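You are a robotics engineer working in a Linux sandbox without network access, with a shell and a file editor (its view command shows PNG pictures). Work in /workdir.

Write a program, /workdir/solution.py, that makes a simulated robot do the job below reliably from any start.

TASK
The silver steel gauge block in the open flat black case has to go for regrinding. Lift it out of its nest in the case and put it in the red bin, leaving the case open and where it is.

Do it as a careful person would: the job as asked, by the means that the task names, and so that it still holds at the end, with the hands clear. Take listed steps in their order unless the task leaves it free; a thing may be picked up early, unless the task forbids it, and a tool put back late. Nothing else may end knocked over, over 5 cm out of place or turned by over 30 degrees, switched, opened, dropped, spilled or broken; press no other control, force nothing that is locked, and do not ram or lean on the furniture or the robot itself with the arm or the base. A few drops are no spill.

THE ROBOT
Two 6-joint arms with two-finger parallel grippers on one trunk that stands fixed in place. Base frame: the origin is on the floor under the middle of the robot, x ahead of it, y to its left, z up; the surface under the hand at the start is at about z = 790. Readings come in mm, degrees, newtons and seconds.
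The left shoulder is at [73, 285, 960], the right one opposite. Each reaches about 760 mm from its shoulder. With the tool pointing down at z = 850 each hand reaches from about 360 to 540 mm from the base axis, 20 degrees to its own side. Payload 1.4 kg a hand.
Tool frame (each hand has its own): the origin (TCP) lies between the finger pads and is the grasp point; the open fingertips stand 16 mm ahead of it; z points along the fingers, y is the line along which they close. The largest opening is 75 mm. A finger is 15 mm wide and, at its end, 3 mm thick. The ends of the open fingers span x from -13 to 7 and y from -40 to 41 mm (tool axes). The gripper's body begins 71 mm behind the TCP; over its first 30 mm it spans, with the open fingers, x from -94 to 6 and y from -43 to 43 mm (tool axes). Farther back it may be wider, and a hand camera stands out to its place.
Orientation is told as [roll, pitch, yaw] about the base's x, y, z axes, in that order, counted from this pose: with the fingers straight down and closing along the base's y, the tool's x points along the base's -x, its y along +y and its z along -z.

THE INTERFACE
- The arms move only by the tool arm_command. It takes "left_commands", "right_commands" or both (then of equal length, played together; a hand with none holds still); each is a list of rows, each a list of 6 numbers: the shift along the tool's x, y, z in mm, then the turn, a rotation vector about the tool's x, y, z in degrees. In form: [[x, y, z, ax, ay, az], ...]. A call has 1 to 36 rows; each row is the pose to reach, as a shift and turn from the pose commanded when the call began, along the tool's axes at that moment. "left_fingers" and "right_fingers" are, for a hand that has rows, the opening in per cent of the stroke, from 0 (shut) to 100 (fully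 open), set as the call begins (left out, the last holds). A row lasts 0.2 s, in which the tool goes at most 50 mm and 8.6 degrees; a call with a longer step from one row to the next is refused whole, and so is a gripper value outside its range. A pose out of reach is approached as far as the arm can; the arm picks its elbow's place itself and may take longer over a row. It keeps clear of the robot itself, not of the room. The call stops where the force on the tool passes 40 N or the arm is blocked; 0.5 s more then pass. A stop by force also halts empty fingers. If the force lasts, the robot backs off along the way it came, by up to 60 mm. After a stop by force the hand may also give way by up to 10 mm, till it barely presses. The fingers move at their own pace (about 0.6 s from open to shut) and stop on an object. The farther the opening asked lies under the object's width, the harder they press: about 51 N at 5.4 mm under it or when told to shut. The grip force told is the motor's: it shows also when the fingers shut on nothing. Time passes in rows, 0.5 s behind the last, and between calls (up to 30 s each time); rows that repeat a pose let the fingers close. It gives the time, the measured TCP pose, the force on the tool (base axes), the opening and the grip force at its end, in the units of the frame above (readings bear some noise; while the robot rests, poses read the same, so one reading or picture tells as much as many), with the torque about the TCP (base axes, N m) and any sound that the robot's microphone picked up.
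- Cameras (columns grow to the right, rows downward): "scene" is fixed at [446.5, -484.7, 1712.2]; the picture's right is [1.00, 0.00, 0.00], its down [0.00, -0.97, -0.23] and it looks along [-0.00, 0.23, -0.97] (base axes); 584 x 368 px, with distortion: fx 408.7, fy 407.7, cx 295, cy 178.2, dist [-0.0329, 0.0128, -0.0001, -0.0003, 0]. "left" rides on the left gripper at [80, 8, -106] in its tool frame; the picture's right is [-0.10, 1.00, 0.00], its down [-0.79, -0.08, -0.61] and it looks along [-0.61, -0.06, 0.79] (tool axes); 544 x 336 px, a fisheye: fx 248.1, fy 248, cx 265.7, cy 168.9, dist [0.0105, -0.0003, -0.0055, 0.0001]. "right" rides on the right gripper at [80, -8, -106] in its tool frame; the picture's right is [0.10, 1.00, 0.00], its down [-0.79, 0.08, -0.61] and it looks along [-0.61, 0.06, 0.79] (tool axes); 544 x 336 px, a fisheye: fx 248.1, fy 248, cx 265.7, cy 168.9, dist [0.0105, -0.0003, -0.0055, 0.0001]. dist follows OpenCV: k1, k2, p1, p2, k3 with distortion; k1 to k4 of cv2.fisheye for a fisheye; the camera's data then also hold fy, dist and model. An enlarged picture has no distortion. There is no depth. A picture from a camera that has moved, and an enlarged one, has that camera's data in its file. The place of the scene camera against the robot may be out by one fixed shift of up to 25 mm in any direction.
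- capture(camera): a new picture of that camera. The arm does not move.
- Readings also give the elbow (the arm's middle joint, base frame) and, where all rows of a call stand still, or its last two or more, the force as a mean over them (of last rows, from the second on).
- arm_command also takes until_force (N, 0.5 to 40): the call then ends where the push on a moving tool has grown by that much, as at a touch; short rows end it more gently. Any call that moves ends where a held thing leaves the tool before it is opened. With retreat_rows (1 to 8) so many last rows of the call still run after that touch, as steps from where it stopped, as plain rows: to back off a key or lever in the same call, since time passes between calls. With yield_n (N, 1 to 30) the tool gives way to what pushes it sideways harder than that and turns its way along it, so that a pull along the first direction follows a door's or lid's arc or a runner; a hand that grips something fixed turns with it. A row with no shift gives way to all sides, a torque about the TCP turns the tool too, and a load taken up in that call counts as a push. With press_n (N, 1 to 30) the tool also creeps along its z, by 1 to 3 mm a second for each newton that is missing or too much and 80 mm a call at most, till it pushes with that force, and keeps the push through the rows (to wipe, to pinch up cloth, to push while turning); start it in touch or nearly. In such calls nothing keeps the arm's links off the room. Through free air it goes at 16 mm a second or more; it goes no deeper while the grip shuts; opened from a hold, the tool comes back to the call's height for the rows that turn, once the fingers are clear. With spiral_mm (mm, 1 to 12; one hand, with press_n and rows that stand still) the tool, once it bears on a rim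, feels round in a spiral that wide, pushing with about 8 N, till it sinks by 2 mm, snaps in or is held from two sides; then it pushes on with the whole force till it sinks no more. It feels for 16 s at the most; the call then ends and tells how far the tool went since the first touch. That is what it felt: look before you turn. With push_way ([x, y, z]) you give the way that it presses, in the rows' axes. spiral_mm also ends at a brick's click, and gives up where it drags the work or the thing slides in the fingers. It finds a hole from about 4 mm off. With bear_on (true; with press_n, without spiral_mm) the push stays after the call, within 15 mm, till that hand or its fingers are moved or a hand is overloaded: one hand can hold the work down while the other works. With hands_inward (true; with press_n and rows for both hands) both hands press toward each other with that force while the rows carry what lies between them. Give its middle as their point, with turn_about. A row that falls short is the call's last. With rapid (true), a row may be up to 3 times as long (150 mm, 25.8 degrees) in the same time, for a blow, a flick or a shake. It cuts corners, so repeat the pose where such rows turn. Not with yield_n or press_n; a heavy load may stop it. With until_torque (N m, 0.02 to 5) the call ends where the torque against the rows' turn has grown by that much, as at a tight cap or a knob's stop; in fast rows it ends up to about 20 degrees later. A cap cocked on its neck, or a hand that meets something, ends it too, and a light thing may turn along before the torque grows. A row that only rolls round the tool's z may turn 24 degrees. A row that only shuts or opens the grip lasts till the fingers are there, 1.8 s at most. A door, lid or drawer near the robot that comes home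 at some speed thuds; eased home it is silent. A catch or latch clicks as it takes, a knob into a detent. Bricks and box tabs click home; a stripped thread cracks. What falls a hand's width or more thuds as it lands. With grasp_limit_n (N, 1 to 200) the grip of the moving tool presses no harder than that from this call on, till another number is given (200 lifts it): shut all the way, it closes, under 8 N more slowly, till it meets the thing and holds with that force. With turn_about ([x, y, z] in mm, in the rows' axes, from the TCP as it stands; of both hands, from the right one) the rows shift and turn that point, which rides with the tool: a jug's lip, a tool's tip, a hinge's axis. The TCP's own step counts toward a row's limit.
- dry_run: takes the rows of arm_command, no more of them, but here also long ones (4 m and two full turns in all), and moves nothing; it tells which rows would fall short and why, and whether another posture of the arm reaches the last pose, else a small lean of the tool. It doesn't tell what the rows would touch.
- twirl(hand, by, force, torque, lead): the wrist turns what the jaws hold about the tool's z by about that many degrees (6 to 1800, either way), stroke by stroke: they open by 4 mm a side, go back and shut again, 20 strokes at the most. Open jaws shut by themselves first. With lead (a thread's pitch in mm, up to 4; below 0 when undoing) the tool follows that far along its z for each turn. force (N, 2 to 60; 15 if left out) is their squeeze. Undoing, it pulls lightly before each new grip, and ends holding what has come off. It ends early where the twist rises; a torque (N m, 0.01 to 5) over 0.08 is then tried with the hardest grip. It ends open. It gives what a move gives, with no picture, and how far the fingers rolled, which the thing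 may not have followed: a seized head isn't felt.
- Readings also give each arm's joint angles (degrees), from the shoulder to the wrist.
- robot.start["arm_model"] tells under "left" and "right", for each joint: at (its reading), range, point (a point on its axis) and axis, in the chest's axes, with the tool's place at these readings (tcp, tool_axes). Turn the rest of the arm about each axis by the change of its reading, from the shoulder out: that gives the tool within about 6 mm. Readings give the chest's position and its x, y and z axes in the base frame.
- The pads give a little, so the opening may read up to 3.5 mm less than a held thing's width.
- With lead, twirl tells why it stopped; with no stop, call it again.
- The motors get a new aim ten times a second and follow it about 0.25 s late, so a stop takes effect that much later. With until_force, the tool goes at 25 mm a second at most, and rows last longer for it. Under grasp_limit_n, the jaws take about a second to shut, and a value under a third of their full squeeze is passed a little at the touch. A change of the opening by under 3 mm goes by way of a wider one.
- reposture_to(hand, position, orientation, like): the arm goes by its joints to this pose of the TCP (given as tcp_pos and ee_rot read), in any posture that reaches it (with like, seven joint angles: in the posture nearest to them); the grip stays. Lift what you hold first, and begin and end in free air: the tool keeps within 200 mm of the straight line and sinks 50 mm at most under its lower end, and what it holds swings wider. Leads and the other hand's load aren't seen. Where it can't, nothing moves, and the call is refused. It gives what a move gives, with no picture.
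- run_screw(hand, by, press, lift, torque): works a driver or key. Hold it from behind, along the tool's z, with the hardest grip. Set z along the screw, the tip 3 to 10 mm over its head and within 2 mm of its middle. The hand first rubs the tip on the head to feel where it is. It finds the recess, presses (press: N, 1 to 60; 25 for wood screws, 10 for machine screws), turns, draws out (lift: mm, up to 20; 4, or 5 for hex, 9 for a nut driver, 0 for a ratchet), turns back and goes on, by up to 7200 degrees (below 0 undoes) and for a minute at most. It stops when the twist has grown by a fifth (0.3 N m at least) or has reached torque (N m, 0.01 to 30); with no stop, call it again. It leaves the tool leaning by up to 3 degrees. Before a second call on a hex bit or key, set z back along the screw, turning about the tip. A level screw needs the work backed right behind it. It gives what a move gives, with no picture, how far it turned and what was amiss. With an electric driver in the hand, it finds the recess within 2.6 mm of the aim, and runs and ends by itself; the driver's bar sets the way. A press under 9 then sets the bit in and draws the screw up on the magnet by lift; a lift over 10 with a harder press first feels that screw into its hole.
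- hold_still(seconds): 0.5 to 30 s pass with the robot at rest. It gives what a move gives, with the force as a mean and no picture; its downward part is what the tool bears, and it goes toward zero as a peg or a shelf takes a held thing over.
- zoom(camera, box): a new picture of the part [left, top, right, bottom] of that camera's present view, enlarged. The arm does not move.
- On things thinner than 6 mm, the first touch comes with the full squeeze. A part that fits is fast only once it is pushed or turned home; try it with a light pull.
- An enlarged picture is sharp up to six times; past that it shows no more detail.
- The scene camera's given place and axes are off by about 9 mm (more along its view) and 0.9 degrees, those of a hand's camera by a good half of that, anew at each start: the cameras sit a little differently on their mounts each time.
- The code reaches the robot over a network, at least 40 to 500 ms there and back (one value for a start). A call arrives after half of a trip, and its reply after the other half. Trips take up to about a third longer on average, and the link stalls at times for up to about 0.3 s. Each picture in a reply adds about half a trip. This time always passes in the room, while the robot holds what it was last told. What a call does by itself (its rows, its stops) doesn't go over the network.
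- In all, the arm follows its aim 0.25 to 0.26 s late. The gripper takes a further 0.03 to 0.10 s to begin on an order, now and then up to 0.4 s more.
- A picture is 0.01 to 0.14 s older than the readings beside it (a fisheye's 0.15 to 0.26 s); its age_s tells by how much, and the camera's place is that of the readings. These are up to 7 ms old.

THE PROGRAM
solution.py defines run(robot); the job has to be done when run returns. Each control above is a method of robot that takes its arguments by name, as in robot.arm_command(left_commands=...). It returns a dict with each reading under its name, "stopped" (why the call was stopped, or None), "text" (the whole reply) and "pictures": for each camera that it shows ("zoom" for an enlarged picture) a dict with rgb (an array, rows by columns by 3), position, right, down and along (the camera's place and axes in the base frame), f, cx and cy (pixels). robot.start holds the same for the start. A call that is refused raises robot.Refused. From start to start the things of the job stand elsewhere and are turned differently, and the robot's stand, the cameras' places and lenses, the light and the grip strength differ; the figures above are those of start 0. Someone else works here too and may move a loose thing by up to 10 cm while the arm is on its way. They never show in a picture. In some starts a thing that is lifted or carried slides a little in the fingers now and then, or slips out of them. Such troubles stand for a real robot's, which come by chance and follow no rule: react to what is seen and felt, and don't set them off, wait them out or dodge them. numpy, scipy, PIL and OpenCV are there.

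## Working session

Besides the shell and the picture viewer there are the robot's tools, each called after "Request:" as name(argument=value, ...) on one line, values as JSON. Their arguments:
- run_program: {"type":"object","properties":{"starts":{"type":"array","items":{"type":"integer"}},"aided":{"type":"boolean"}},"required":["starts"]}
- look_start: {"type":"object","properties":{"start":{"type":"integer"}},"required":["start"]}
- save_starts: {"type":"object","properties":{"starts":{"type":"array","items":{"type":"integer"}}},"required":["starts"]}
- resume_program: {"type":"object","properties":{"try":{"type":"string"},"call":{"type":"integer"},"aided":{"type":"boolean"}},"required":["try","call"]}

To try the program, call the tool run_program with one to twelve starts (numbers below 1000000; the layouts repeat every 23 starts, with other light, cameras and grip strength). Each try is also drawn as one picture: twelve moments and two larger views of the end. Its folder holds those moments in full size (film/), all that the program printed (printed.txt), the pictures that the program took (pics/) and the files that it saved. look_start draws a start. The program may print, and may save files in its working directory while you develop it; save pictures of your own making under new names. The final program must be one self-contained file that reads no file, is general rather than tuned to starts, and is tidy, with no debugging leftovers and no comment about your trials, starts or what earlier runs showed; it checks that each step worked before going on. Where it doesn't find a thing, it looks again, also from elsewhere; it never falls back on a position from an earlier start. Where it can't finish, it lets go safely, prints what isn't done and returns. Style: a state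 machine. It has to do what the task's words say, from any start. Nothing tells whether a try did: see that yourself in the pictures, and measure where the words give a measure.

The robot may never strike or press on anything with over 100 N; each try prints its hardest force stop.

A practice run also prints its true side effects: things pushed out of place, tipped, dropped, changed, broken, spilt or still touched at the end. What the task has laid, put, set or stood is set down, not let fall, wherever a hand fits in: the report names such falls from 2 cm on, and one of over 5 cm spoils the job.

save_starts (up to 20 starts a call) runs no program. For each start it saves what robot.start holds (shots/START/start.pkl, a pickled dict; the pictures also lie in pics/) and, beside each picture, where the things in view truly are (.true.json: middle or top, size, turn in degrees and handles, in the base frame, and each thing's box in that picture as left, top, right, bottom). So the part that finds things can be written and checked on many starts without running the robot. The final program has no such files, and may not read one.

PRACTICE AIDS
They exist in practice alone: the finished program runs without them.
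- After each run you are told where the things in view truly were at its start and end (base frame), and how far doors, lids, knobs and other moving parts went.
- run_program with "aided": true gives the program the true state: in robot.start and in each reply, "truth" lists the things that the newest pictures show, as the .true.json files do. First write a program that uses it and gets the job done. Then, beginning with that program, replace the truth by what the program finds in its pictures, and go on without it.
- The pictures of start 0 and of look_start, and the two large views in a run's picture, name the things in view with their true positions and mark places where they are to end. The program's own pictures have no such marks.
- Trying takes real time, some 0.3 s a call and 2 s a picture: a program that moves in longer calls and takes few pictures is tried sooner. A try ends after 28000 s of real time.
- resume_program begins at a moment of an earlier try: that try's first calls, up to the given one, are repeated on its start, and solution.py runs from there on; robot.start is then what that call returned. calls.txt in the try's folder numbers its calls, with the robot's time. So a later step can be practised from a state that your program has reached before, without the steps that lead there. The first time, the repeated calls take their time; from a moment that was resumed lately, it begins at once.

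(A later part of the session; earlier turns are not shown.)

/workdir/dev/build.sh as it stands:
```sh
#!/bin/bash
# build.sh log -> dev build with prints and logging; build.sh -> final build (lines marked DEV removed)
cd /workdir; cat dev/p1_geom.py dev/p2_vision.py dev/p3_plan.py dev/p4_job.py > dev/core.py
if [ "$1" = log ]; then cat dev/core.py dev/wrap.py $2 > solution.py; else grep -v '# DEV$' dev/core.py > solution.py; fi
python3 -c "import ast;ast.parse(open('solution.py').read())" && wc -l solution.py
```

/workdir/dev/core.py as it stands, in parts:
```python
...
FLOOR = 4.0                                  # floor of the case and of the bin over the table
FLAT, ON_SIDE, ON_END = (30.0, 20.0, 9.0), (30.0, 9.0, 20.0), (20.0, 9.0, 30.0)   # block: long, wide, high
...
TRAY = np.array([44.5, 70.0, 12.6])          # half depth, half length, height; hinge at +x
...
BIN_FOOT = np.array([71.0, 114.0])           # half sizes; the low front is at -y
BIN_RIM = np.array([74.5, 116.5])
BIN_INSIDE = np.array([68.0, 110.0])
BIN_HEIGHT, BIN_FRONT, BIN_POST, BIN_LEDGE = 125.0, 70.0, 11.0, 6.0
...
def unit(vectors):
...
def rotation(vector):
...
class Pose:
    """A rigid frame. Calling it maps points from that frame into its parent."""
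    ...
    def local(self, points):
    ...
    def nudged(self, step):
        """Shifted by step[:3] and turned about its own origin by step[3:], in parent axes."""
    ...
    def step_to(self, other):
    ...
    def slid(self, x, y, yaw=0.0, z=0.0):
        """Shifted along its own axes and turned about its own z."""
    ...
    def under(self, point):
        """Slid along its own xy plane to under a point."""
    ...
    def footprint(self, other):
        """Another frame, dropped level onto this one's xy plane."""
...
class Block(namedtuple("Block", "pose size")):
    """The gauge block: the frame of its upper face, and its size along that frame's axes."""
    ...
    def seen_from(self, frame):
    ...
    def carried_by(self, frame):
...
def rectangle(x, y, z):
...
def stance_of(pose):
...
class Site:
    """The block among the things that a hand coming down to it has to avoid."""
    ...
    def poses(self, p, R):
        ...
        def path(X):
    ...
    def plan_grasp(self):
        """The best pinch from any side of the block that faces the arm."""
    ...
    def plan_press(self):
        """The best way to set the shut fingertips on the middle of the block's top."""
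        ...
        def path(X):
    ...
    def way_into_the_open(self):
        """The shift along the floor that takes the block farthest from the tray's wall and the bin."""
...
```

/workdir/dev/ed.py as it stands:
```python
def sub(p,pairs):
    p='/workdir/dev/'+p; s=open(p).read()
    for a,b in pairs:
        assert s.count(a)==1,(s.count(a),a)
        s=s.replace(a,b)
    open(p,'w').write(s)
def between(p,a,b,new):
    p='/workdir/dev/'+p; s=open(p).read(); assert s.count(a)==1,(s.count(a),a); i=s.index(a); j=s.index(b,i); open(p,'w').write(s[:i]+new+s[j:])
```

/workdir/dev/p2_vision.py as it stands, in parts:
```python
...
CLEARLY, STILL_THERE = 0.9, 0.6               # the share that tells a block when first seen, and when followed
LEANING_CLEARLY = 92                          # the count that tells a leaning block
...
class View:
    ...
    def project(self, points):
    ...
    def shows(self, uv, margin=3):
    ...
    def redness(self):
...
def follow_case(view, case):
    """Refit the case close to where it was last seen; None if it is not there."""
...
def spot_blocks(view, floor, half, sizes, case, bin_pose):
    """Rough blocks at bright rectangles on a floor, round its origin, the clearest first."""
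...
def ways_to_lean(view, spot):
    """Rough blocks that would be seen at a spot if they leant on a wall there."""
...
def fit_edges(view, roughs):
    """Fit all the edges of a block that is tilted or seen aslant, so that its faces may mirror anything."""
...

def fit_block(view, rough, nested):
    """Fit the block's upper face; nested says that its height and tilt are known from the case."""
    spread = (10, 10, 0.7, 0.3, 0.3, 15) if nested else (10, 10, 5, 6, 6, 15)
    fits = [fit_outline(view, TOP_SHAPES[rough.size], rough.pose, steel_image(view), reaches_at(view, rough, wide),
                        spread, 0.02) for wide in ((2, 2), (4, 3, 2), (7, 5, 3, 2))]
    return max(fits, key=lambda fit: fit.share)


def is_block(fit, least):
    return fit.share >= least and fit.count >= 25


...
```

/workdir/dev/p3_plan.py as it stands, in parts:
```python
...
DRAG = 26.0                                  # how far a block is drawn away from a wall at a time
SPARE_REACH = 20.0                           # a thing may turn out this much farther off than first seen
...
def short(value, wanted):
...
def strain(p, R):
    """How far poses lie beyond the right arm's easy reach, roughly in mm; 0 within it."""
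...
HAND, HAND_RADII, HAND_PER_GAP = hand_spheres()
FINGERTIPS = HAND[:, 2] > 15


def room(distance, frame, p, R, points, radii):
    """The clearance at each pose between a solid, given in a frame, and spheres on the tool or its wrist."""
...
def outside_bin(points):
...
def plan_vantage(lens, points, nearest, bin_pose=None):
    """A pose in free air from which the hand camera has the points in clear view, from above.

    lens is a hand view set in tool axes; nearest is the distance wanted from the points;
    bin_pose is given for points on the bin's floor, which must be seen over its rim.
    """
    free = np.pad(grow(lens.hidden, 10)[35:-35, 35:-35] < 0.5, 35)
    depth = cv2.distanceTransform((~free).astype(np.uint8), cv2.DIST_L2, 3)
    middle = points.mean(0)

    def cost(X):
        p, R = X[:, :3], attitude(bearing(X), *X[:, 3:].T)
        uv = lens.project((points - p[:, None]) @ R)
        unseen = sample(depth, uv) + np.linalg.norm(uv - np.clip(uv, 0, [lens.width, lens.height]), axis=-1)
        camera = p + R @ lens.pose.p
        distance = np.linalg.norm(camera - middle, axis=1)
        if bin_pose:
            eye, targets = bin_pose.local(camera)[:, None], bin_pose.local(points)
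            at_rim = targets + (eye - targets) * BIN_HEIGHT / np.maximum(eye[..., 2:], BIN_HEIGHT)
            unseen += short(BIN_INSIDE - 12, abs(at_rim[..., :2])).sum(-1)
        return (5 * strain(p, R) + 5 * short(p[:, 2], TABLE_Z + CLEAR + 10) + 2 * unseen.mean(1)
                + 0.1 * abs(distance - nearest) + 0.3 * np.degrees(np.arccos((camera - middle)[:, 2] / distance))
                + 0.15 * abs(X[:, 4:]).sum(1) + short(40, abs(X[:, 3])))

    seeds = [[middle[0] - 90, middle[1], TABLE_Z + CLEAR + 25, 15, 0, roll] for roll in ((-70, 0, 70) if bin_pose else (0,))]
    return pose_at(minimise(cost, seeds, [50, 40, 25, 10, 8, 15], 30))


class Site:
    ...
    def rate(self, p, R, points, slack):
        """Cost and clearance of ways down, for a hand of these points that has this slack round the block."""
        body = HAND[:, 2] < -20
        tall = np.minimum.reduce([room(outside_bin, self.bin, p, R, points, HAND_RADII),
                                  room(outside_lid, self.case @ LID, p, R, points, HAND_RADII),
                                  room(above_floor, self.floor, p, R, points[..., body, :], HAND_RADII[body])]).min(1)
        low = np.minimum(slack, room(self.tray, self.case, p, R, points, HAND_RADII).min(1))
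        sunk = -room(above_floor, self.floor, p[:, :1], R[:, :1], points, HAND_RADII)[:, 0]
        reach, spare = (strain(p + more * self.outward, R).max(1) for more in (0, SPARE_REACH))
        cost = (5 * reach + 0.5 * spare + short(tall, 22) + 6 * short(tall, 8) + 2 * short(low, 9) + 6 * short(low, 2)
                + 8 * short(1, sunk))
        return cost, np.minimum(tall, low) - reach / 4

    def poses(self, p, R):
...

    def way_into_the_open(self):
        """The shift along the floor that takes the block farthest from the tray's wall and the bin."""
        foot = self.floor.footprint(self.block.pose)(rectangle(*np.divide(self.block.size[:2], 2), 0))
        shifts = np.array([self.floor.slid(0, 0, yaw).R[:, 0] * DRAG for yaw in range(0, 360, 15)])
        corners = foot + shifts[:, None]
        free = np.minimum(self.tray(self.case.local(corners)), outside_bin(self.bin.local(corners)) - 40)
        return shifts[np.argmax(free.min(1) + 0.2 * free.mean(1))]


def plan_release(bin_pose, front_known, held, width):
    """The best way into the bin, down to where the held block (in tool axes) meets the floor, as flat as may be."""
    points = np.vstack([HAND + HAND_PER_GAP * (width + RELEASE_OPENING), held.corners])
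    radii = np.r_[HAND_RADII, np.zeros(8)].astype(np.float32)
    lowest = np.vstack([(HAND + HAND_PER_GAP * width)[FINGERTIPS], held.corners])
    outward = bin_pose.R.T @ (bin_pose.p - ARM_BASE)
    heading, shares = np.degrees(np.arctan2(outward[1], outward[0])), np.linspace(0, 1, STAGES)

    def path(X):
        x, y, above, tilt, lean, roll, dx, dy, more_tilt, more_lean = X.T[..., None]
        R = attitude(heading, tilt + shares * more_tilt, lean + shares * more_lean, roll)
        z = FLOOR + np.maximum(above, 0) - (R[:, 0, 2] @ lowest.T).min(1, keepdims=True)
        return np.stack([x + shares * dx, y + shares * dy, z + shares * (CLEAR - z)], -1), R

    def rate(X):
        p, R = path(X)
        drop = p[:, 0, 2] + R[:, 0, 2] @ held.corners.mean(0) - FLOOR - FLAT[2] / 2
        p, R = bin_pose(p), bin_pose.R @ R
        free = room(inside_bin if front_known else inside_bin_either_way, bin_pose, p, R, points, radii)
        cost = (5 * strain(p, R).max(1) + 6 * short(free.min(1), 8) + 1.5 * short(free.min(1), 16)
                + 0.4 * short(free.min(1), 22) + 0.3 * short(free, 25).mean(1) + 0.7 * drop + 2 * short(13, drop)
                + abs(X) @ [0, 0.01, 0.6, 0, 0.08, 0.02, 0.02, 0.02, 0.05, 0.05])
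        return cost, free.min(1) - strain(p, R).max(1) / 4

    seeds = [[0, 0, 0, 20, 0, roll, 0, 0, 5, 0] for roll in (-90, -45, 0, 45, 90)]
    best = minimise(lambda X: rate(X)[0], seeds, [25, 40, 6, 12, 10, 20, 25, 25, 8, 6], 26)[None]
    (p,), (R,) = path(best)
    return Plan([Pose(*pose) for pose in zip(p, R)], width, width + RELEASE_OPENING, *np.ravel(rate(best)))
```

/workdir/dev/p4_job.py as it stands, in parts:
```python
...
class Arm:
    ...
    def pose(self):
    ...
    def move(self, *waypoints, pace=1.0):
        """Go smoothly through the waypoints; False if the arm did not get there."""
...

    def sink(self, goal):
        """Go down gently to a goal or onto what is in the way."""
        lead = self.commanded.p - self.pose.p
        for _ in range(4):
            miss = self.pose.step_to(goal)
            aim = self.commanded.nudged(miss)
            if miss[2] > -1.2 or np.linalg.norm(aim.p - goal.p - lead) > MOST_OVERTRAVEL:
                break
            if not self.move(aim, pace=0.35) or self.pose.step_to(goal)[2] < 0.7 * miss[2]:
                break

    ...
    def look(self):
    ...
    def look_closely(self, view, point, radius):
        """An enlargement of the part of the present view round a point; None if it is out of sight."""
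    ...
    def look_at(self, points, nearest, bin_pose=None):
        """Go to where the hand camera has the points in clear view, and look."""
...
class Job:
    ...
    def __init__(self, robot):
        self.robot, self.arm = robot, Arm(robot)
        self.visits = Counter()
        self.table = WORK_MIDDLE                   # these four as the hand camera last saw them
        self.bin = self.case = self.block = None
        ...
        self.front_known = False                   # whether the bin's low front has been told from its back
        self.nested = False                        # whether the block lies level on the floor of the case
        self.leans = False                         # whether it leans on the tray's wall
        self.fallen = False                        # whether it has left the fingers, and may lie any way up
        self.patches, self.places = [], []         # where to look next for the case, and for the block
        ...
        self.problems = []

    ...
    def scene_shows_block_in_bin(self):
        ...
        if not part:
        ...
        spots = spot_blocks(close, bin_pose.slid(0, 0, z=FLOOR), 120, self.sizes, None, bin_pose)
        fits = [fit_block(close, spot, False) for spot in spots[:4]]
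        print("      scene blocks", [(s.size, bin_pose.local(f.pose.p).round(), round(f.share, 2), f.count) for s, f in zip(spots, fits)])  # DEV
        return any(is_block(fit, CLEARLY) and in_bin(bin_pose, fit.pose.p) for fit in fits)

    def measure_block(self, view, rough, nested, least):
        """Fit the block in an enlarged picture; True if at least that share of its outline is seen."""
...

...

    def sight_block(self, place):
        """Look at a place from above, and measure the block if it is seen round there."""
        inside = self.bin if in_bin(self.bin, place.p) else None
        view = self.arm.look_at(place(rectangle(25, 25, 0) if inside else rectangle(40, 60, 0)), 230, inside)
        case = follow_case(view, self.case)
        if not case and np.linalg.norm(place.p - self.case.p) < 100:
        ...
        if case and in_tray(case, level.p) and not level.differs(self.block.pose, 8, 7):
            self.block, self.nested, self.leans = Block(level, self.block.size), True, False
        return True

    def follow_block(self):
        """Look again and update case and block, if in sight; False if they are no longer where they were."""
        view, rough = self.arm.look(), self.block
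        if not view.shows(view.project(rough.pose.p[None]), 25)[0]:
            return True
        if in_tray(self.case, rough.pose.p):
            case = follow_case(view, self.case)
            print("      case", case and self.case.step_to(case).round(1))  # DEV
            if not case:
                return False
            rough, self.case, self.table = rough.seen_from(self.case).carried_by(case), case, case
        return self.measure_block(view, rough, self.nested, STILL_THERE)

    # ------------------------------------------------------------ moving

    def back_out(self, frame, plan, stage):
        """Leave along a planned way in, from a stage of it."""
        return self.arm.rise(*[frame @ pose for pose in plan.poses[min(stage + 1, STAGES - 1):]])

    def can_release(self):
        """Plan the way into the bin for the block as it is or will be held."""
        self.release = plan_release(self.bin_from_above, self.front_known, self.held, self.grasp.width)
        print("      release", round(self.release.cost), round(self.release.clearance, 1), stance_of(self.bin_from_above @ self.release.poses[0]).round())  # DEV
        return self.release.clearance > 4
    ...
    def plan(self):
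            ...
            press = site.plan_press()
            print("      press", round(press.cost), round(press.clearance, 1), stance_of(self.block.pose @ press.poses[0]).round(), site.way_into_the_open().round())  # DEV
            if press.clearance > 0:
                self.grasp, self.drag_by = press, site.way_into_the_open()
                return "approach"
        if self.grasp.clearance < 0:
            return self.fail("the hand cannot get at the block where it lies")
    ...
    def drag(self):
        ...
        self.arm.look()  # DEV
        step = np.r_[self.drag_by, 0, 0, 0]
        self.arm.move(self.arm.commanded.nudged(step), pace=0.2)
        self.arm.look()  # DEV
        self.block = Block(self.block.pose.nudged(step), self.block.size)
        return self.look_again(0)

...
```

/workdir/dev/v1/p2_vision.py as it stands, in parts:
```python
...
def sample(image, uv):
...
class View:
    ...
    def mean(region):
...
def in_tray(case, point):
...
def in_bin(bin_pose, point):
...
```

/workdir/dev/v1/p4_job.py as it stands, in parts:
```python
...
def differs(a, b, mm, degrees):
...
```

```bash
cd /workdir/dev; python3 - <<'E'
from ed import *
sub('p2_vision.py',[('''def is_block(fit, least):
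    return fit.share >= least and fit.count >= 25
''','''def is_block(view, fit, least):
    """Whether at least that share of a fitted outline is seen, round a face that is not the bin's red."""
    return fit.share >= least and fit.count >= 25 and sample(view.redness(), view.project(fit.pose.p[None]))[0] < 0.25
''')])
between('p4_job.py','    def measure_block(self, view, rough, nested, least):','    def sight_block(self, place):','''    def measure_level(self, view, spot):
        """Fit the block's upper face at a spot, in an enlarged picture; True if it is clearly there."""
        close = self.arm.look_closely(view, spot.pose.p, 32)
        fit = close and fit_top(close, spot, False)
        print("      block", spot.size, fit and (fit.pose.p.round(1), round(fit.share, 2), fit.count, "in case", self.case.local(fit.pose.p).round(), (100 * self.case.R.T @ fit.pose.R[:, 2]).round()))  # DEV
        if not fit or not is_block(close, fit, CLEARLY):
            return False
        self.block, self.lie = Block(fit.pose, spot.size), "loose"
        return True

    def measure_leaning(self, view, spot):
        """Fit the block at a spot beside the tray's wall, leaning on it; True if it is clearly there."""
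        at_wall = abs(max(abs(self.case.local(spot.pose.p)[:2]) - TRAY[:2])) < FLAT[0]
        close = self.fallen and at_wall and self.arm.look_closely(view, spot.pose.p, 45)
        fit = close and fit_edges(close, ways_to_lean(close, spot))
        print("      leaning", fit and (round(fit.share, 2), fit.count, "in case", self.case.local(fit.pose.p).round(), (100 * self.case.R.T @ fit.pose.R[:, 2]).round()))  # DEV
        if not fit or fit.count < LEANING_CLEARLY:
            return False
        self.block, self.lie = Block(fit.pose, FLAT), "leaning"
        return True

    def find_block(self, view, point):
        """Spot and measure the block round a point in a hand view: lying flat, else leaning, else standing."""
        floor = self.table.under(point).slid(0, 0, z=FLOOR)
        wide = self.arm.look_closely(view, floor.p, 120) or view
        spots = spot_blocks(wide, floor, 120, self.sizes, self.case, self.bin)[:5]
        spots.sort(key=lambda spot: not in_tray(self.case, spot.pose.p))
        return (any(self.measure_level(view, spot) for spot in spots if spot.size == FLAT)
                or any(self.measure_leaning(view, spot) for spot in spots)
                or any(self.measure_level(view, spot) for spot in spots if spot.size != FLAT))

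''')
between('p4_job.py','    def follow_block(self):','    # ------------------------------------------------------------ moving','''    def follow_block(self):
        """Look again and update case and block, if in sight; False if the block is no longer where it was."""
        view, rough = self.arm.look(), self.block
        if not view.shows(view.project(rough.pose.p[None]), 25)[0]:
            return True
        case = in_tray(self.case, rough.pose.p) and follow_case(view, self.case)
        print("      case", case and self.case.step_to(case).round(1))  # DEV
        if case:
            rough, self.case, self.table = rough.seen_from(self.case).carried_by(case), case, case
        close = self.arm.look_closely(view, rough.pose.p, 32)
        if not close:
            return False
        fit = fit_top(close, rough, case and self.lie == "nested")
        if self.lie == "leaning" or self.fallen and not is_block(close, fit, CLEARLY):
            print("      top", round(fit.share, 2))  # DEV
            fit = fit_edges(close, [rough])
        print("      block", rough.size, self.lie, fit.pose.p.round(1), round(fit.share, 2), fit.count, rough.pose.step_to(fit.pose).round(1), "in case", self.case.local(fit.pose.p).round(), (100 * self.case.R.T @ fit.pose.R[:, 2]).round())  # DEV
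        if not is_block(close, fit, STILL_THERE) or fit.pose.differs(rough.pose, 30, 35):
            return False
        self.block = Block(fit.pose, rough.size)
        return True

''')
sub('p4_job.py',[('''        self.nested = False                        # whether the block lies level on the floor of the case
        self.leans = False                         # whether it leans on the tray's wall
''','''        self.lie = None                            # the block: "nested" in the tray, "leaning" on its wall, or "loose"
'''),('self.block, self.nested, self.leans = Block(level, self.block.size), True, False','self.block, self.lie = Block(level, self.block.size), "nested"'),
('fits = [fit_block(close, spot, False)','fits = [fit_top(close, spot, False)'),('any(is_block(fit, CLEARLY) and','any(is_block(close, fit, CLEARLY) and'),
('''        inside = self.bin if in_bin(self.bin, place.p) else None
        view = self.arm.look_at(place(rectangle(25, 25, 0) if inside else rectangle(40, 60, 0)), 230, inside)
''','''        inside = in_bin(self.bin, place.p)
        view = self.arm.look_at(place(rectangle(25, 25, 0) if inside else rectangle(40, 60, 0)), 230, self.bin)
''')])
sub('p2_vision.py',[('def fit_block(view, rough, nested):','def fit_top(view, rough, nested):')])
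sub('p3_plan.py',[('''    bin_pose is given for points on the bin's floor, which must be seen over its rim.
''','''    with bin_pose, the line of sight to their middle keeps clear of the bin's rim.
'''),('''    middle = points.mean(0)

    def cost(X):''','''    middle = points.mean(0)
    inside = bin_pose and in_bin(bin_pose, middle)

    def cost(X):'''),
('''            eye, targets = bin_pose.local(camera)[:, None], bin_pose.local(points)
            at_rim = targets + (eye - targets) * BIN_HEIGHT / np.maximum(eye[..., 2:], BIN_HEIGHT)
            unseen += short(BIN_INSIDE - 12, abs(at_rim[..., :2])).sum(-1)
''','''            eye, target = bin_pose.local(camera), bin_pose.local(middle)
            at_rim = target + (eye - target) * BIN_HEIGHT / np.maximum(eye[:, 2:], BIN_HEIGHT)
            beyond = (abs(at_rim[:, :2]) - BIN_RIM).max(1, keepdims=True)
            unseen += short(-beyond if inside else beyond, 30)
'''),('((-70, 0, 70) if bin_pose else (0,))','((-70, 0, 70) if inside else (0,))'),
('''FINGERTIPS = HAND[:, 2] > 15
''','''FINGERTIPS = HAND[:, 2] > 15
LINE_OF_SIGHT = np.linspace([80, -8, -106], [24, -2, -24], 8)   # from the hand camera towards the fingertips
'''),
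('''        reach, spare = (strain(p + more * self.outward, R).max(1) for more in (0, SPARE_REACH))
        cost = (5 * reach + 0.5 * spare + short(tall, 22) + 6 * short(tall, 8) + 2 * short(low, 9) + 6 * short(low, 2)
                + 8 * short(1, sunk))
        return cost, np.minimum(tall, low) - reach / 4
''','''        sight = room(outside_bin, self.bin, p[:, :2], R[:, :2], LINE_OF_SIGHT, 0).min(1)
        reach, spare = (strain(p + more * self.outward, R).max(1) for more in (0, SPARE_REACH))
        cost = (5 * reach + 0.5 * spare + short(tall, 22) + 6 * short(tall, 8) + 2 * short(low, 9) + 6 * short(low, 2)
                + 8 * short(1, sunk) + 3 * short(sight, 15))
        return cost, np.minimum.reduce([tall, low, sight]) - reach / 4
''')])
E
./build.sh log; grep -n "nested\|leans" p4_job.py | cut -c1-150; cat t24.py
```

```text
1500 solution.py
176:        self.lie = None                            # the block: "nested" in the tray, "leaning" on its wall, or "loose"
281:            self.block, self.lie = Block(level, self.block.size), "nested"
296:        fit = fit_top(close, rough, case and self.lie == "nested")
# planner over many block places
import sys; sys.path.insert(0,'dev')
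from lib import *
rng=np.random.default_rng(int(sys.argv[1])); binp=Pose([558,-457,790],rotation([0,0,171]))
for cx,cy in ((550,-80),(600,-130),(650,-80)):
    case=Pose([cx,cy,790])
    for x,y,yaw,size in [(0,-38,0,FLAT),(-8,-52,-3,FLAT),(0,-56,0,FLAT),(25,-56,0,FLAT),(-25,-56,0,FLAT),(-25,56,0,FLAT),(0,-50,90,FLAT),(-30,-20,90,FLAT),(30,-20,90,FLAT),(0,-48,45,FLAT),(30,-61,0,ON_END),(0,-61,0,ON_SIDE),(0,-81,0,FLAT),(-60,0,0,FLAT),(-56,0,90,FLAT),(0,-120,45,FLAT)]:
        b=Block(case.slid(x,y,yaw,z=size[2]+(4 if abs(y)<66 and abs(x)<40 else 0)),size); s=Site(b,case,case,binp); t=time.time(); g=s.plan_grasp()
        msg=f'{cx} {(x,y,yaw,size[2])} grasp cost {g.cost:.0f} clr {g.clearance:.1f} w {g.width:.0f} gap {g.gap:.0f} {stance_of(b.pose@g.poses[0]).round()[3:]}'
        if g.clearance<2.5:
            p=s.plan_press(); msg+=f' | press {p.cost:.0f} clr {p.clearance:.1f} {stance_of(b.pose@p.poses[0]).round()[3:]} {s.way_into_the_open().round()}'
        print(msg,f'{time.time()-t:.1f}s')
```

```bash
cd /workdir/dev; python3 - <<'E'
from ed import *
sub('p4_job.py',[('''        fit = fit_top(close, rough, case and self.lie == "nested")
        if self.lie == "leaning" or self.fallen and not is_block(close, fit, CLEARLY):
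            print("      top", round(fit.share, 2))  # DEV
            fit = fit_edges(close, [rough])
''','''        fits = [] if self.lie == "leaning" else [fit_top(close, rough, case and self.lie == "nested")]
        fits += [fit_edges(close, [rough])] if self.fallen else []
        print("      shares", [round(fit.share, 2) for fit in fits])  # DEV
        fit = max(fits, key=lambda fit: fit.share)
''')])
E
./build.sh log; cd ..; cat > dev/t29.py <<'E'
import sys; sys.path.insert(0,'dev')
from lib import *
case=Pose([550,-80,790]); rng=np.random.default_rng(1)
for binp in (Pose([676,-309,790],rotation([0,0,-67.8])),Pose([540,-394,790],rotation([0,0,5])),Pose([600,-420,790],rotation([0,0,100]))):
  d=binp.local(case.p)[:2]; k=np.argmax(abs(d)/BIN_RIM)
  for dist in (12,20,35,50,70):
    for yaw in (0,50,100):
        loc=np.zeros(2); loc[k]=np.sign(d[k])*(BIN_FOOT[k]+dist+5); loc[1-k]=rng.uniform(-0.7,0.7)*BIN_FOOT[1-k]
        b=Block(binp.slid(*loc,yaw,z=9),FLAT); s=Site(b,case,case,binp); t=time.time(); g=s.plan_grasp()
        msg=f'{dist} {b.pose.p.round()[:2]} {yaw} grasp cost {g.cost:.0f} clr {g.clearance:.1f} w {g.width:.0f} gap {g.gap:.0f} {stance_of(b.pose@g.poses[0]).round()[3:]}'
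        if g.clearance<6:
            p=s.plan_press(); msg+=f' | press {p.cost:.0f} clr {p.clearance:.1f} {stance_of(b.pose@p.poses[0]).round()[3:]} {s.way_into_the_open().round()}'
        print(msg,f'{time.time()-t:.1f}s')
E
python3 dev/t29.py
```

```text
1500 solution.py
12 [ 644. -227.] 0 grasp cost 173 clr -3.4 w 20 gap 29 [ 26. -41.  63.] | press 38 clr 8.2 [ 53. -21.  -9.] [-7. 25.  0.] 3.3s
12 [ 709. -200.] 50 grasp cost 225 clr -14.5 w 20 gap 25 [ 44. -21.  19.] | press 77 clr 3.4 [ 47. -18. -10.] [-7. 25.  0.] 2.7s
12 [ 590. -249.] 100 grasp cost 50 clr 9.0 w 30 gap 48 [ 23. -43.  58.] 1.2s
20 [ 706. -193.] 0 grasp cost 239 clr -17.8 w 30 gap 34 [49.  4. -8.] | press 76 clr 3.4 [ 46. -17.  -6.] [-7. 25.  0.] 3.3s
20 [ 612. -231.] 50 grasp cost 74 clr 8.1 w 20 gap 38 [ 44. -27.  19.] 1.2s
20 [ 628. -225.] 100 grasp cost 127 clr -2.0 w 30 gap 47 [ 24. -39.  57.] | press 34 clr 9.0 [ 60.  -8. -49.] [-7. 25.  0.] 2.8s
35 [ 682. -186.] 0 grasp cost 133 clr -2.8 w 30 gap 34 [44.  2. -9.] | press 78 clr 1.5 [54.  1. -7.] [-7. 25.  0.] 3.4s
35 [ 621. -212.] 50 grasp cost 51 clr 8.3 w 20 gap 38 [ 46. -22.  20.] 1.3s
35 [ 641. -203.] 100 grasp cost 125 clr -0.9 w 20 gap 29 [ 36.   4. -18.] | press 45 clr 6.3 [ 55.  -2. -11.] [-7. 25.  0.] 3.2s
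50 [ 559. -221.] 0 grasp cost 9 clr 9.0 w 20 gap 38 [   5.  -21. -103.] 1.7s
50 [ 666. -177.] 50 grasp cost 134 clr -4.6 w 20 gap 26 [ 43. -16.  21.] | press 79 clr 1.3 [ 42.  10. -12.] [-7. 25.  0.] 2.6s
50 [ 634. -190.] 100 grasp cost 61 clr 5.0 w 20 gap 30 [ 50.   8. -14.] | press 27 clr 9.0 [52.  2. -7.] [ 0. 26.  0.] 3.2s
70 [ 596. -184.] 0 grasp cost 26 clr 9.0 w 30 gap 48 [38.  6. -8.] 1.8s
70 [ 663. -156.] 50 grasp cost 152 clr -6.1 w 20 gap 38 [ 35. -10.  25.] | press 81 clr 2.0 [ 51.  24. -13.] [-7. 25.  0.] 2.7s
70 [ 592. -186.] 100 grasp cost 15 clr 9.0 w 20 gap 38 [ 37.  13. -16.] 1.9s
12 [ 524. -264.] 0 grasp cost 39 clr 8.8 w 30 gap 48 [ -1. -22. -87.] 1.9s
12 [ 492. -267.] 50 grasp cost 63 clr 9.0 w 30 gap 49 [ 40. -32.  32.] 1.2s
12 [ 519. -264.] 100 grasp cost 34 clr 8.5 w 20 gap 38 [  3. -22. -98.] 1.9s
20 [ 499. -258.] 0 grasp cost 32 clr 8.6 w 30 gap 48 [  1. -23. -87.] 1.9s
20 [ 504. -258.] 50 grasp cost 72 clr 9.2 w 30 gap 48 [ 38. -33.  35.] 1.3s
20 [ 553. -253.] 100 grasp cost 27 clr 8.8 w 20 gap 38 [  4. -22. -98.] 2.0s
35 [ 505. -242.] 0 grasp cost 20 clr 8.7 w 30 gap 48 [ -1. -22. -86.] 1.9s
35 [ 525. -241.] 50 grasp cost 60 clr 8.3 w 30 gap 48 [ 39. -33.  34.] 1.3s
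35 [ 574. -236.] 100 grasp cost 28 clr 8.9 w 20 gap 38 [   8.  -21. -100.] 2.0s
50 [ 571. -222.] 0 grasp cost 24 clr 6.6 w 20 gap 33 [17. -1.  4.] 2.1s
50 [ 548. -224.] 50 grasp cost 39 clr 8.3 w 30 gap 48 [ 39. -33.  34.] 1.3s
50 [ 529. -225.] 100 grasp cost 8 clr 9.0 w 20 gap 38 [  2. -22. -96.] 1.9s
70 [ 501. -208.] 0 grasp cost 2 clr 9.0 w 20 gap 38 [ 5. -1.  7.] 1.9s
70 [ 490. -209.] 50 grasp cost 19 clr 9.0 w 30 gap 48 [ 35. -33.  37.] 1.3s
70 [ 570. -202.] 100 grasp cost 17 clr 9.0 w 30 gap 48 [31.  2. -4.] 1.9s
12 [ 582. -334.] 0 grasp cost 34 clr 9.1 w 20 gap 38 [   7.  -25. -103.] 1.8s
12 [ 645. -323.] 50 grasp cost 86 clr 8.6 w 20 gap 37 [ 43. -27.  22.] 1.2s
12 [ 565. -337.] 100 grasp cost 49 clr 8.8 w 30 gap 48 [ 22. -45.  60.] 1.2s
20 [ 540. -333.] 0 grasp cost 22 clr 9.1 w 20 gap 38 [   6.  -25. -103.] 1.8s
20 [ 566. -329.] 50 grasp cost 71 clr 8.4 w 20 gap 38 [ 44. -25.  21.] 1.2s
20 [ 518. -337.] 100 grasp cost 41 clr 8.6 w 30 gap 48 [ 23. -45.  59.] 1.2s
35 [ 653. -298.] 0 grasp cost 107 clr -1.3 w 20 gap 38 [  20.  -19. -106.] | press 18 clr 9.0 [ 37. -19. -11.] [-7. 25.  0.] 3.2s
35 [ 576. -311.] 50 grasp cost 51 clr 8.2 w 20 gap 38 [ 45. -24.  21.] 1.2s
35 [ 587. -310.] 100 grasp cost 14 clr 9.1 w 30 gap 48 [   9.  -22. -112.] 1.8s
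50 [ 647. -284.] 0 grasp cost 43 clr 2.1 w 30 gap 34 [33.  3. -7.] | press 14 clr 9.0 [34. -9. -8.] [-7. 25.  0.] 3.1s
50 [ 556. -300.] 50 grasp cost 32 clr 8.2 w 20 gap 38 [ 45. -23.  21.] 1.1s
50 [ 523. -306.] 100 grasp cost 9 clr 9.1 w 30 gap 48 [   8.  -21. -111.] 1.7s
70 [ 560. -279.] 0 grasp cost 9 clr 9.0 w 20 gap 38 [  3. -16. -98.] 1.7s
70 [ 612. -270.] 50 grasp cost 14 clr 9.0 w 20 gap 38 [ 41. -23.  25.] 1.2s
70 [ 521. -286.] 100 grasp cost 2 clr 9.1 w 20 gap 38 [  4.   1. -18.] 1.7s
```

```bash
cd /workdir; grep -n "inject\|TRUTH gauge block\|press \|grasp \| s  drag\| s  grip\|gap \|sight" runs/026_start74/log.txt | cut -c1-200 | sed -n 1,90p
```

```text
11:      sight [598. -71. 785.] bin [ 666.7 -306.2  778.7] case [599.1 -71.6 785.8]
14:      grasp 11 7.0 34 [ 594. -110.  806.   30.   -8.   17.]
21:      TRUTH gauge block ([606.0, -46.0, 798.0], -85.0, 0)
25:      sight [ 601. -117.  787.] bin [ 666.9 -309.3  779.7] case [600.9 -74.4 786.4]
28:      grasp 9 8.7 37 [598. -41. 808.  36. -11.  17.]
39:  57.2 s  grip
45:      TRUTH gauge block ([606.0, -47.0, 799.0], -85.0, 0)
46:      gap 18.7 20.0
48:      TRUTH gauge block ([606.0, -46.0, 818.0], -85.0, 0)
49:inject lift 5
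50:      TRUTH gauge block ([589.0, -54.0, 798.0], -85.0, 0)
55:      sight [590. -50. 788.] bin [ 667.1 -306.4  777.9] case [598.6 -71.9 785.1]
58:      grasp 8 9.0 38 [581. -47. 807.  31. -10.  18.]
67: 108.0 s  grip
72:      TRUTH gauge block ([590.0, -54.0, 798.0], -85.0, 0)
76:      gap 18.7 20.0
78:      TRUTH gauge block ([588.0, -55.0, 820.0], -85.0, 0)
79:      TRUTH gauge block ([566.0, -68.0, 825.0], -85.0, 0)
80:      TRUTH gauge block ([566.0, -71.0, 824.0], -85.0, 0)
81:      TRUTH gauge block ([566.0, -71.0, 818.0], -85.0, 0)
82:      TRUTH gauge block ([566.0, -71.0, 815.0], -85.0, 0)
83:      TRUTH gauge block ([565.0, -71.0, 808.0], -85.0, 0)
84:      TRUTH gauge block ([565.0, -71.0, 808.0], -85.0, 1)
85:inject lean (-36, 10)
86:      TRUTH gauge block ([569.0, -70.0, 804.0], -87.0, 21)
91:      sight [567. -70. 787.] bin [ 665.8 -306.6  777.8] case [599.5 -71.  785.3]
96:      grasp 15 8.3 37 [567. -62. 813.  27.  -7.  21.]
105: 167.2 s  grip
111:      gap 18.8 20.0
113:inject carry 0.31
114:      TRUTH gauge block ([608.0, -164.0, 794.0], -96.0, 0)
119:      sight [ 609. -161.  784.] bin [ 667.  -305.8  781.7] case [599.4 -72.  789.1]
122:      grasp 76 -1.5 17 [ 601. -153.  802.   47.  -20.   14.]
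123:      press 16 9.0 [ 605. -154.  812.   34.  -16.   -1.] [-26.  -0.  -0.]
129:      sight [ 608. -155.  787.] bin [ 667.  -309.   781.1] case [600.3 -74.7 789.5]
132:      grasp 81 -1.5 17 [ 602. -156.  802.   43.  -21.   16.]
133:      press 16 9.0 [ 606. -156.  811.   34.  -16.   -1.] [-26.  -0.  -0.]
139: 237.9 s  drag
140:      TRUTH gauge block ([611.0, -163.0, 794.0], -96.0, 0)
141:      TRUTH gauge block ([612.0, -163.0, 794.0], -96.0, 0)
142:      TRUTH gauge block ([605.0, -166.0, 794.0], -96.0, 0)
144:      sight [ 586. -165.  787.] bin [ 666.5 -308.7  780.8] case [599.5 -73.9 790. ]
147:      grasp 82 -1.9 16 [ 597. -158.  802.   46.  -22.   15.]
148:      press 16 9.0 [ 602. -158.  812.   32.  -18.   -1.] [-25.   7.   0.]
154: 269.3 s  drag
155:      TRUTH gauge block ([606.0, -166.0, 794.0], -96.0, 0)
156:      TRUTH gauge block ([607.0, -166.0, 794.0], -96.0, 0)
157:      TRUTH gauge block ([600.0, -166.0, 794.0], -97.0, 0)
159:      sight [ 583. -160.  789.] bin [ 666.4 -308.6  780.8] case [599.2 -74.1 790.3]
162:      grasp 79 -1.9 16 [ 593. -158.  802.   46.  -21.   15.]
163:      press 15 9.0 [ 598. -158.  812.   30.  -17.   -1.] [-25.   7.   0.]
170: 300.5 s  drag
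171:      TRUTH gauge block ([602.0, -166.0, 794.0], -97.0, 0)
172:      TRUTH gauge block ([604.0, -165.0, 794.0], -97.0, 0)
173:      TRUTH gauge block ([598.0, -164.0, 794.0], -97.0, 0)
175:      sight [ 579. -161.  790.] bin [ 666.5 -308.8  780.6] case [600.3 -74.3 788.9]
178:      grasp 74 -1.0 18 [ 591. -157.  802.   44.  -20.   16.]
179:      press 14 9.0 [ 596. -157.  811.   28.  -15.    0.] [-26.  -0.   0.]
186: 333.9 s  drag
187:      TRUTH gauge block ([599.0, -164.0, 794.0], -97.0, 0)
188:      TRUTH gauge block ([592.0, -166.0, 794.0], -97.0, 0)
189:      TRUTH gauge block ([592.0, -167.0, 794.0], -97.0, 0)
191:      sight [ 575. -165.  787.] bin [ 666.5 -308.9  780.4] case [600.7 -73.  787.5]
194:      grasp 63 0.6 21 [ 585. -159.  803.   44.  -21.   16.]
201: 367.1 s  grip
206:      sight [ 598. -168.  786.] bin [ 666.5 -308.7  781. ] case [600.6 -72.9 787.9]
209:      grasp 68 0.3 21 [ 584. -158.  803.   40.  -22.   17.]
216: 398.6 s  grip
220:      TRUTH gauge block ([592.0, -166.0, 794.0], -97.0, 0)
221:      TRUTH gauge block ([592.0, -167.0, 794.0], -97.0, 0)
222:      TRUTH gauge block ([592.0, -167.0, 794.0], -98.0, 0)
224:      TRUTH gauge block ([592.0, -167.0, 795.0], -99.0, 1)
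225:      gap 19.0 20.0
227:      TRUTH gauge block ([591.0, -167.0, 817.0], -99.0, 1)
234:      TRUTH gauge block ([715.0, -358.0, 803.0], -144.0, 23)
235:      TRUTH gauge block ([716.0, -358.0, 803.0], -144.0, 23)
237:      TRUTH gauge block ([714.0, -359.0, 798.0], -145.0, 0)
```

```bash
cd /workdir; python3 dev/showlog.py runs/026_start74 168 180 | cut -c1-250;  python3 dev/showlog.py runs/026_start74 196 206 | cut -c1-250
```

```text
168 zoom {'camera': 'right', 'box': [241, 41, 342, 142]} None None None F None gap None None [([608.0, -164.0, 794.0], -96.0, 0)] 
169 arm_command {'right_commands': 2} 240.1 [608.9, -163.5, 841.4] [-16.8, -34.5, 16.4] F [0.0, 1.4, 2.3] gap 0.0 45.6 [([608.0, -164.0, 794.0], -96.0, 0)] 
170 arm_command {'right_commands': 6} 242.1 [613.0, -162.2, 813.9] [-16.5, -35.1, 16.6] F [-1.6, 1.1, 3.1] gap 0.0 44.9 [([611.0, -163.0, 794.0], -96.0, 0)] 
171 arm_command {'right_commands': 4} 243.7 [613.7, -162.3, 813.3] [-16.5, -35.2, 16.4] F [-3.0, -1.7, 5.1] gap 0.0 45.8 [([612.0, -163.0, 794.0], -96.0, 0)] 
172 capture {'camera': 'right'} None None None F None gap None None [([612.0, -163.0, 794.0], -96.0, 0)] 
173 arm_command {'right_commands': 8} 246.6 [604.3, -162.4, 813.5] [-16.5, -38.3, 15.9] F [6.6, 1.8, 2.9] gap 0.0 45.6 [([605.0, -166.0, 794.0], -96.0, 0)] 
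174 capture {'camera': 'right'} None None None F None gap None None [([605.0, -166.0, 794.0], -96.0, 0)] 
175 arm_command {'right_commands': 11} 250.0 [570.5, -170.5, 970.0] [-16.5, -36.7, 16.2] F [0.2, 0.3, -2.7] gap 0.0 45.0 [([605.0, -166.0, 794.0], -96.0, 0)] 
176 arm_command {'right_commands': 8} 252.5 [524.3, -175.5, 993.8] [0.0, -18.8, 14.5] F [0.3, -0.1, 1.3] gap 0.0 44.8 [([605.0, -166.0, 794.0], -96.0, 0)] 
177 capture {'camera': 'right'} None None None F None gap None None [([605.0, -166.0, 794.0], -96.0, 0)] 
178 zoom {'camera': 'right', 'box': [174, 0, 358, 151]} None None None F None gap None None [([605.0, -166.0, 794.0], -96.0, 0)] 
179 zoom {'camera': 'right', 'box': [226, 31, 306, 111]} None None None F None gap None None [([605.0, -166.0, 794.0], -96.0, 0)] 
180 arm_command {'right_commands': 4, 'right_fingers': 0.0} 259.0 [524.3, -175.8, 993.4] [0.0, -18.8, 14.5] F [0.2, 0.0, 0.3] gap 0.0 45.0 [([605.0, -166.0, 794.0], -96.0, 0)] 
196 capture {'camera': 'right'} None None None F None gap None None [([607.0, -166.0, 794.0], -96.0, 0)] 
197 arm_command {'right_commands': 8} 278.0 [601.5, -161.2, 813.4] [-17.9, -36.2, 15.2] F [7.7, 1.2, 2.2] gap 0.0 45.5 [([600.0, -166.0, 794.0], -97.0, 0)] 
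198 capture {'camera': 'right'} None None None F None gap None None [([600.0, -166.0, 794.0], -97.0, 0)] 
199 arm_command {'right_commands': 11} 281.4 [572.4, -163.9, 972.0] [-17.0, -37.8, 15.5] F [1.5, -0.3, -2.1] gap 0.0 45.2 [([600.0, -166.0, 794.0], -97.0, 0)] 
200 arm_command {'right_commands': 8} 283.9 [522.7, -178.0, 993.6] [-0.1, -18.7, 14.4] F [-4.3, -0.8, -2.9] gap 0.0 45.6 [([600.0, -166.0, 794.0], -97.0, 0)] 
201 capture {'camera': 'right'} None None None F None gap None None [([600.0, -166.0, 794.0], -97.0, 0)] 
202 zoom {'camera': 'right', 'box': [180, 0, 364, 153]} None None None F None gap None None [([600.0, -166.0, 794.0], -97.0, 0)] 
203 zoom {'camera': 'right', 'box': [228, 30, 308, 110]} None None None F None gap None None [([600.0, -166.0, 794.0], -97.0, 0)] 
204 arm_command {'right_commands': 4, 'right_fingers': 0.0} 290.0 [522.8, -178.2, 993.6] [-0.1, -18.7, 14.4] F [-5.4, 0.1, -1.7] gap 0.0 45.4 [([600.0, -166.0, 794.0], -97.0, 0)] 
205 arm_command {'right_commands': 8} 292.4 [577.2, -158.6, 979.8] [-17.0, -34.0, 15.6] F [1.6, 0.7, 0.6] gap 0.0 45.2 [([600.0, -166.0, 794.0], -97.0, 0)] 
206 capture {'camera': 'right'} None None None F None gap None None [([600.0, -166.0, 794.0], -97.0, 0)] 
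```

```bash
cd /workdir/dev; python3 - <<'E'
from ed import *
between('p3_plan.py','    def way_into_the_open(self):','def plan_release(','''    def way_into_the_open(self):
        """The free shift along the floor after which the block is easiest to grasp."""
        level = self.floor.footprint(self.block.pose).slid(0, 0, z=self.block.size[2])

        def cost(shift):
            block = Block(level.nudged(np.r_[shift, 0, 0, 0]), self.block.size)
            free = min(self.tray(self.case.local(block.corners)).min(), outside_bin(self.bin.local(block.corners)).min())
            return 1000 - free if free < 2 else Site(block, self.floor, self.case, self.bin).plan_grasp().cost

        return min((self.floor.slid(0, 0, yaw).R[:, 0] * DRAG for yaw in range(0, 360, 36)), key=cost)


''')
sub('p4_job.py',[('''        step = np.r_[self.drag_by, 0, 0, 0]
        self.arm.move(self.arm.commanded.nudged(step), pace=0.2)
        self.arm.look()  # DEV
        self.block = Block(self.block.pose.nudged(step), self.block.size)
''','''        self.arm.slide(self.drag_by)
        self.arm.look()  # DEV
        self.block = Block(self.block.pose.nudged(np.r_[self.drag_by, 0, 0, 0]), self.block.size)
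'''),('''    def sink(self, goal):''','''    def slide(self, shift):
        """Go gently along a floor by a shift, making up once for what friction holds back."""
        goal, way = self.pose.p + shift, unit(shift)
        for _ in range(2):
            self.move(self.commanded.nudged(np.r_[way * (way @ (goal - self.pose.p)), 0, 0, 0]), pace=0.2)

    def sink(self, goal):'''),
(''', stance_of(self.block.pose @ press.poses[0]).round(), site.way_into_the_open().round())  # DEV''',''', stance_of(self.block.pose @ press.poses[0]).round())  # DEV'''),
('''                self.grasp, self.drag_by = press, site.way_into_the_open()
''','''                self.grasp, self.drag_by = press, site.way_into_the_open()
                print("      by", self.drag_by.round())  # DEV
''')])
E
./build.sh log; cd ..; python3 dev/t24.py 0 | grep press; python3 dev/t29.py | grep press
```

```text
1509 solution.py
550 (25, -56, 0, 9.0) grasp cost 57 clr -1.3 w 20 gap 17 [ 37. -11.  14.] | press 18 clr 9.0 [ 14.  -0. -87.] [-8. 25.  0.] 6.7s
550 (-25, -56, 0, 9.0) grasp cost 44 clr -1.1 w 30 gap 28 [  0.   0. 109.] | press 7 clr 9.0 [  4.   0. -82.] [ 8. 25.  0.] 6.3s
550 (-25, 56, 0, 9.0) grasp cost 47 clr -1.3 w 20 gap 17 [ 22. -13.  28.] | press 11 clr 9.0 [  9.  -3. 108.] [  8. -25.   0.] 4.4s
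550 (0, -48, 45, 9.0) grasp cost 23 clr 2.3 w 20 gap 25 [ 38.  16. -20.] | press 8 clr 9.0 [ 7. -0. 98.] [-8. 25.  0.] 5.4s
600 (-8, -52, -3, 9.0) grasp cost 33 clr 0.5 w 20 gap 21 [27. -7. 14.] | press 9 clr 9.0 [29. -0.  1.] [-8. 25.  0.] 9.7s
600 (0, -56, 0, 9.0) grasp cost 47 clr -1.3 w 20 gap 17 [32. -6. 10.] | press 10 clr 9.0 [30. -0.  9.] [-8. 25.  0.] 10.1s
600 (25, -56, 0, 9.0) grasp cost 58 clr -1.3 w 20 gap 17 [38. -7.  9.] | press 20 clr 9.0 [ 22.  -0. -82.] [-8. 25.  0.] 6.6s
600 (-25, -56, 0, 9.0) grasp cost 46 clr -1.3 w 20 gap 17 [20. -4. 12.] | press 7 clr 9.0 [21. -0.  1.] [ 8. 25.  0.] 6.8s
600 (-25, 56, 0, 9.0) grasp cost 48 clr -1.3 w 20 gap 17 [ 27. -12.  21.] | press 11 clr 8.9 [30. -2.  3.] [  8. -25.   0.] 6.5s
600 (0, -48, 45, 9.0) grasp cost 23 clr 2.4 w 20 gap 25 [ 36.  20. -26.] | press 10 clr 9.0 [32.  0. -1.] [-8. 25.  0.] 5.0s
650 (-8, -52, -3, 9.0) grasp cost 43 clr -0.1 w 20 gap 20 [ 37. -12.  15.] | press 12 clr 9.0 [37.  0. -0.] [-8. 25.  0.] 10.9s
650 (0, -56, 0, 9.0) grasp cost 50 clr -1.3 w 20 gap 17 [ 39. -10.  12.] | press 13 clr 9.0 [39. -0.  1.] [-8. 25.  0.] 10.9s
650 (25, -56, 0, 9.0) grasp cost 59 clr -1.3 w 20 gap 17 [ 42. -10.  11.] | press 23 clr 9.0 [46.  0.  1.] [-8. 25.  0.] 7.1s
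650 (-25, -56, 0, 9.0) grasp cost 49 clr -1.3 w 20 gap 17 [33. -9. 14.] | press 11 clr 9.0 [34. -0.  1.] [ 8. 25.  0.] 7.0s
650 (-25, 56, 0, 9.0) grasp cost 54 clr -1.3 w 20 gap 17 [ 41. -18.  19.] | press 14 clr 9.0 [43.  0. -1.] [  8. -25.   0.] 5.2s
650 (0, -50, 90, 9.0) grasp cost 49 clr -0.8 w 30 gap 28 [ 39. -10.  13.] | press 13 clr 9.0 [39. -0.  0.] [-8. 25.  0.] 10.6s
650 (0, -81, 0, 9.0) grasp cost 54 clr -1.9 w 20 gap 16 [37. -8. 11.] | press 12 clr 9.0 [37.  0. -1.] [ -8. -25.   0.] 11.3s
12 [ 644. -227.] 0 grasp cost 173 clr -3.4 w 20 gap 29 [ 26. -41.  63.] | press 38 clr 8.2 [ 53. -21.  -9.] [-26.   0.   0.] 12.0s
12 [ 709. -200.] 50 grasp cost 225 clr -14.5 w 20 gap 25 [ 44. -21.  19.] | press 77 clr 3.4 [ 47. -18. -10.] [-8. 25.  0.] 8.3s
20 [ 706. -193.] 0 grasp cost 239 clr -17.8 w 30 gap 34 [49.  4. -8.] | press 76 clr 3.4 [ 46. -17.  -6.] [-8. 25.  0.] 11.9s
20 [ 628. -225.] 100 grasp cost 127 clr -2.0 w 30 gap 47 [ 24. -39.  57.] | press 34 clr 9.0 [ 60.  -8. -49.] [-8. 25.  0.] 11.8s
35 [ 682. -186.] 0 grasp cost 133 clr -2.8 w 30 gap 34 [44.  2. -9.] | press 78 clr 1.5 [54.  1. -7.] [-26.   0.   0.] 14.5s
35 [ 641. -203.] 100 grasp cost 125 clr -0.9 w 20 gap 29 [ 36.   4. -18.] | press 45 clr 6.3 [ 55.  -2. -11.] [-21.  15.   0.] 13.4s
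50 [ 666. -177.] 50 grasp cost 134 clr -4.6 w 20 gap 26 [ 43. -16.  21.] | press 79 clr 1.3 [ 42.  10. -12.] [ -8. -25.   0.] 12.5s
50 [ 634. -190.] 100 grasp cost 61 clr 5.0 w 20 gap 30 [ 50.   8. -14.] | press 27 clr 9.0 [52.  2. -7.] [-26.   0.   0.] 17.7s
70 [ 663. -156.] 50 grasp cost 152 clr -6.1 w 20 gap 38 [ 35. -10.  25.] | press 81 clr 2.0 [ 51.  24. -13.] [-26.   0.   0.] 12.9s
35 [ 653. -298.] 0 grasp cost 107 clr -1.3 w 20 gap 38 [  20.  -19. -106.] | press 18 clr 9.0 [ 37. -19. -11.] [-8. 25.  0.] 16.2s
50 [ 647. -284.] 0 grasp cost 43 clr 2.1 w 30 gap 34 [33.  3. -7.] | press 14 clr 9.0 [34. -9. -8.] [-8. 25.  0.] 20.0s
```

```bash
cd /workdir; dev/build.sh log dev/inject.py
```

```text
1533 solution.py
```

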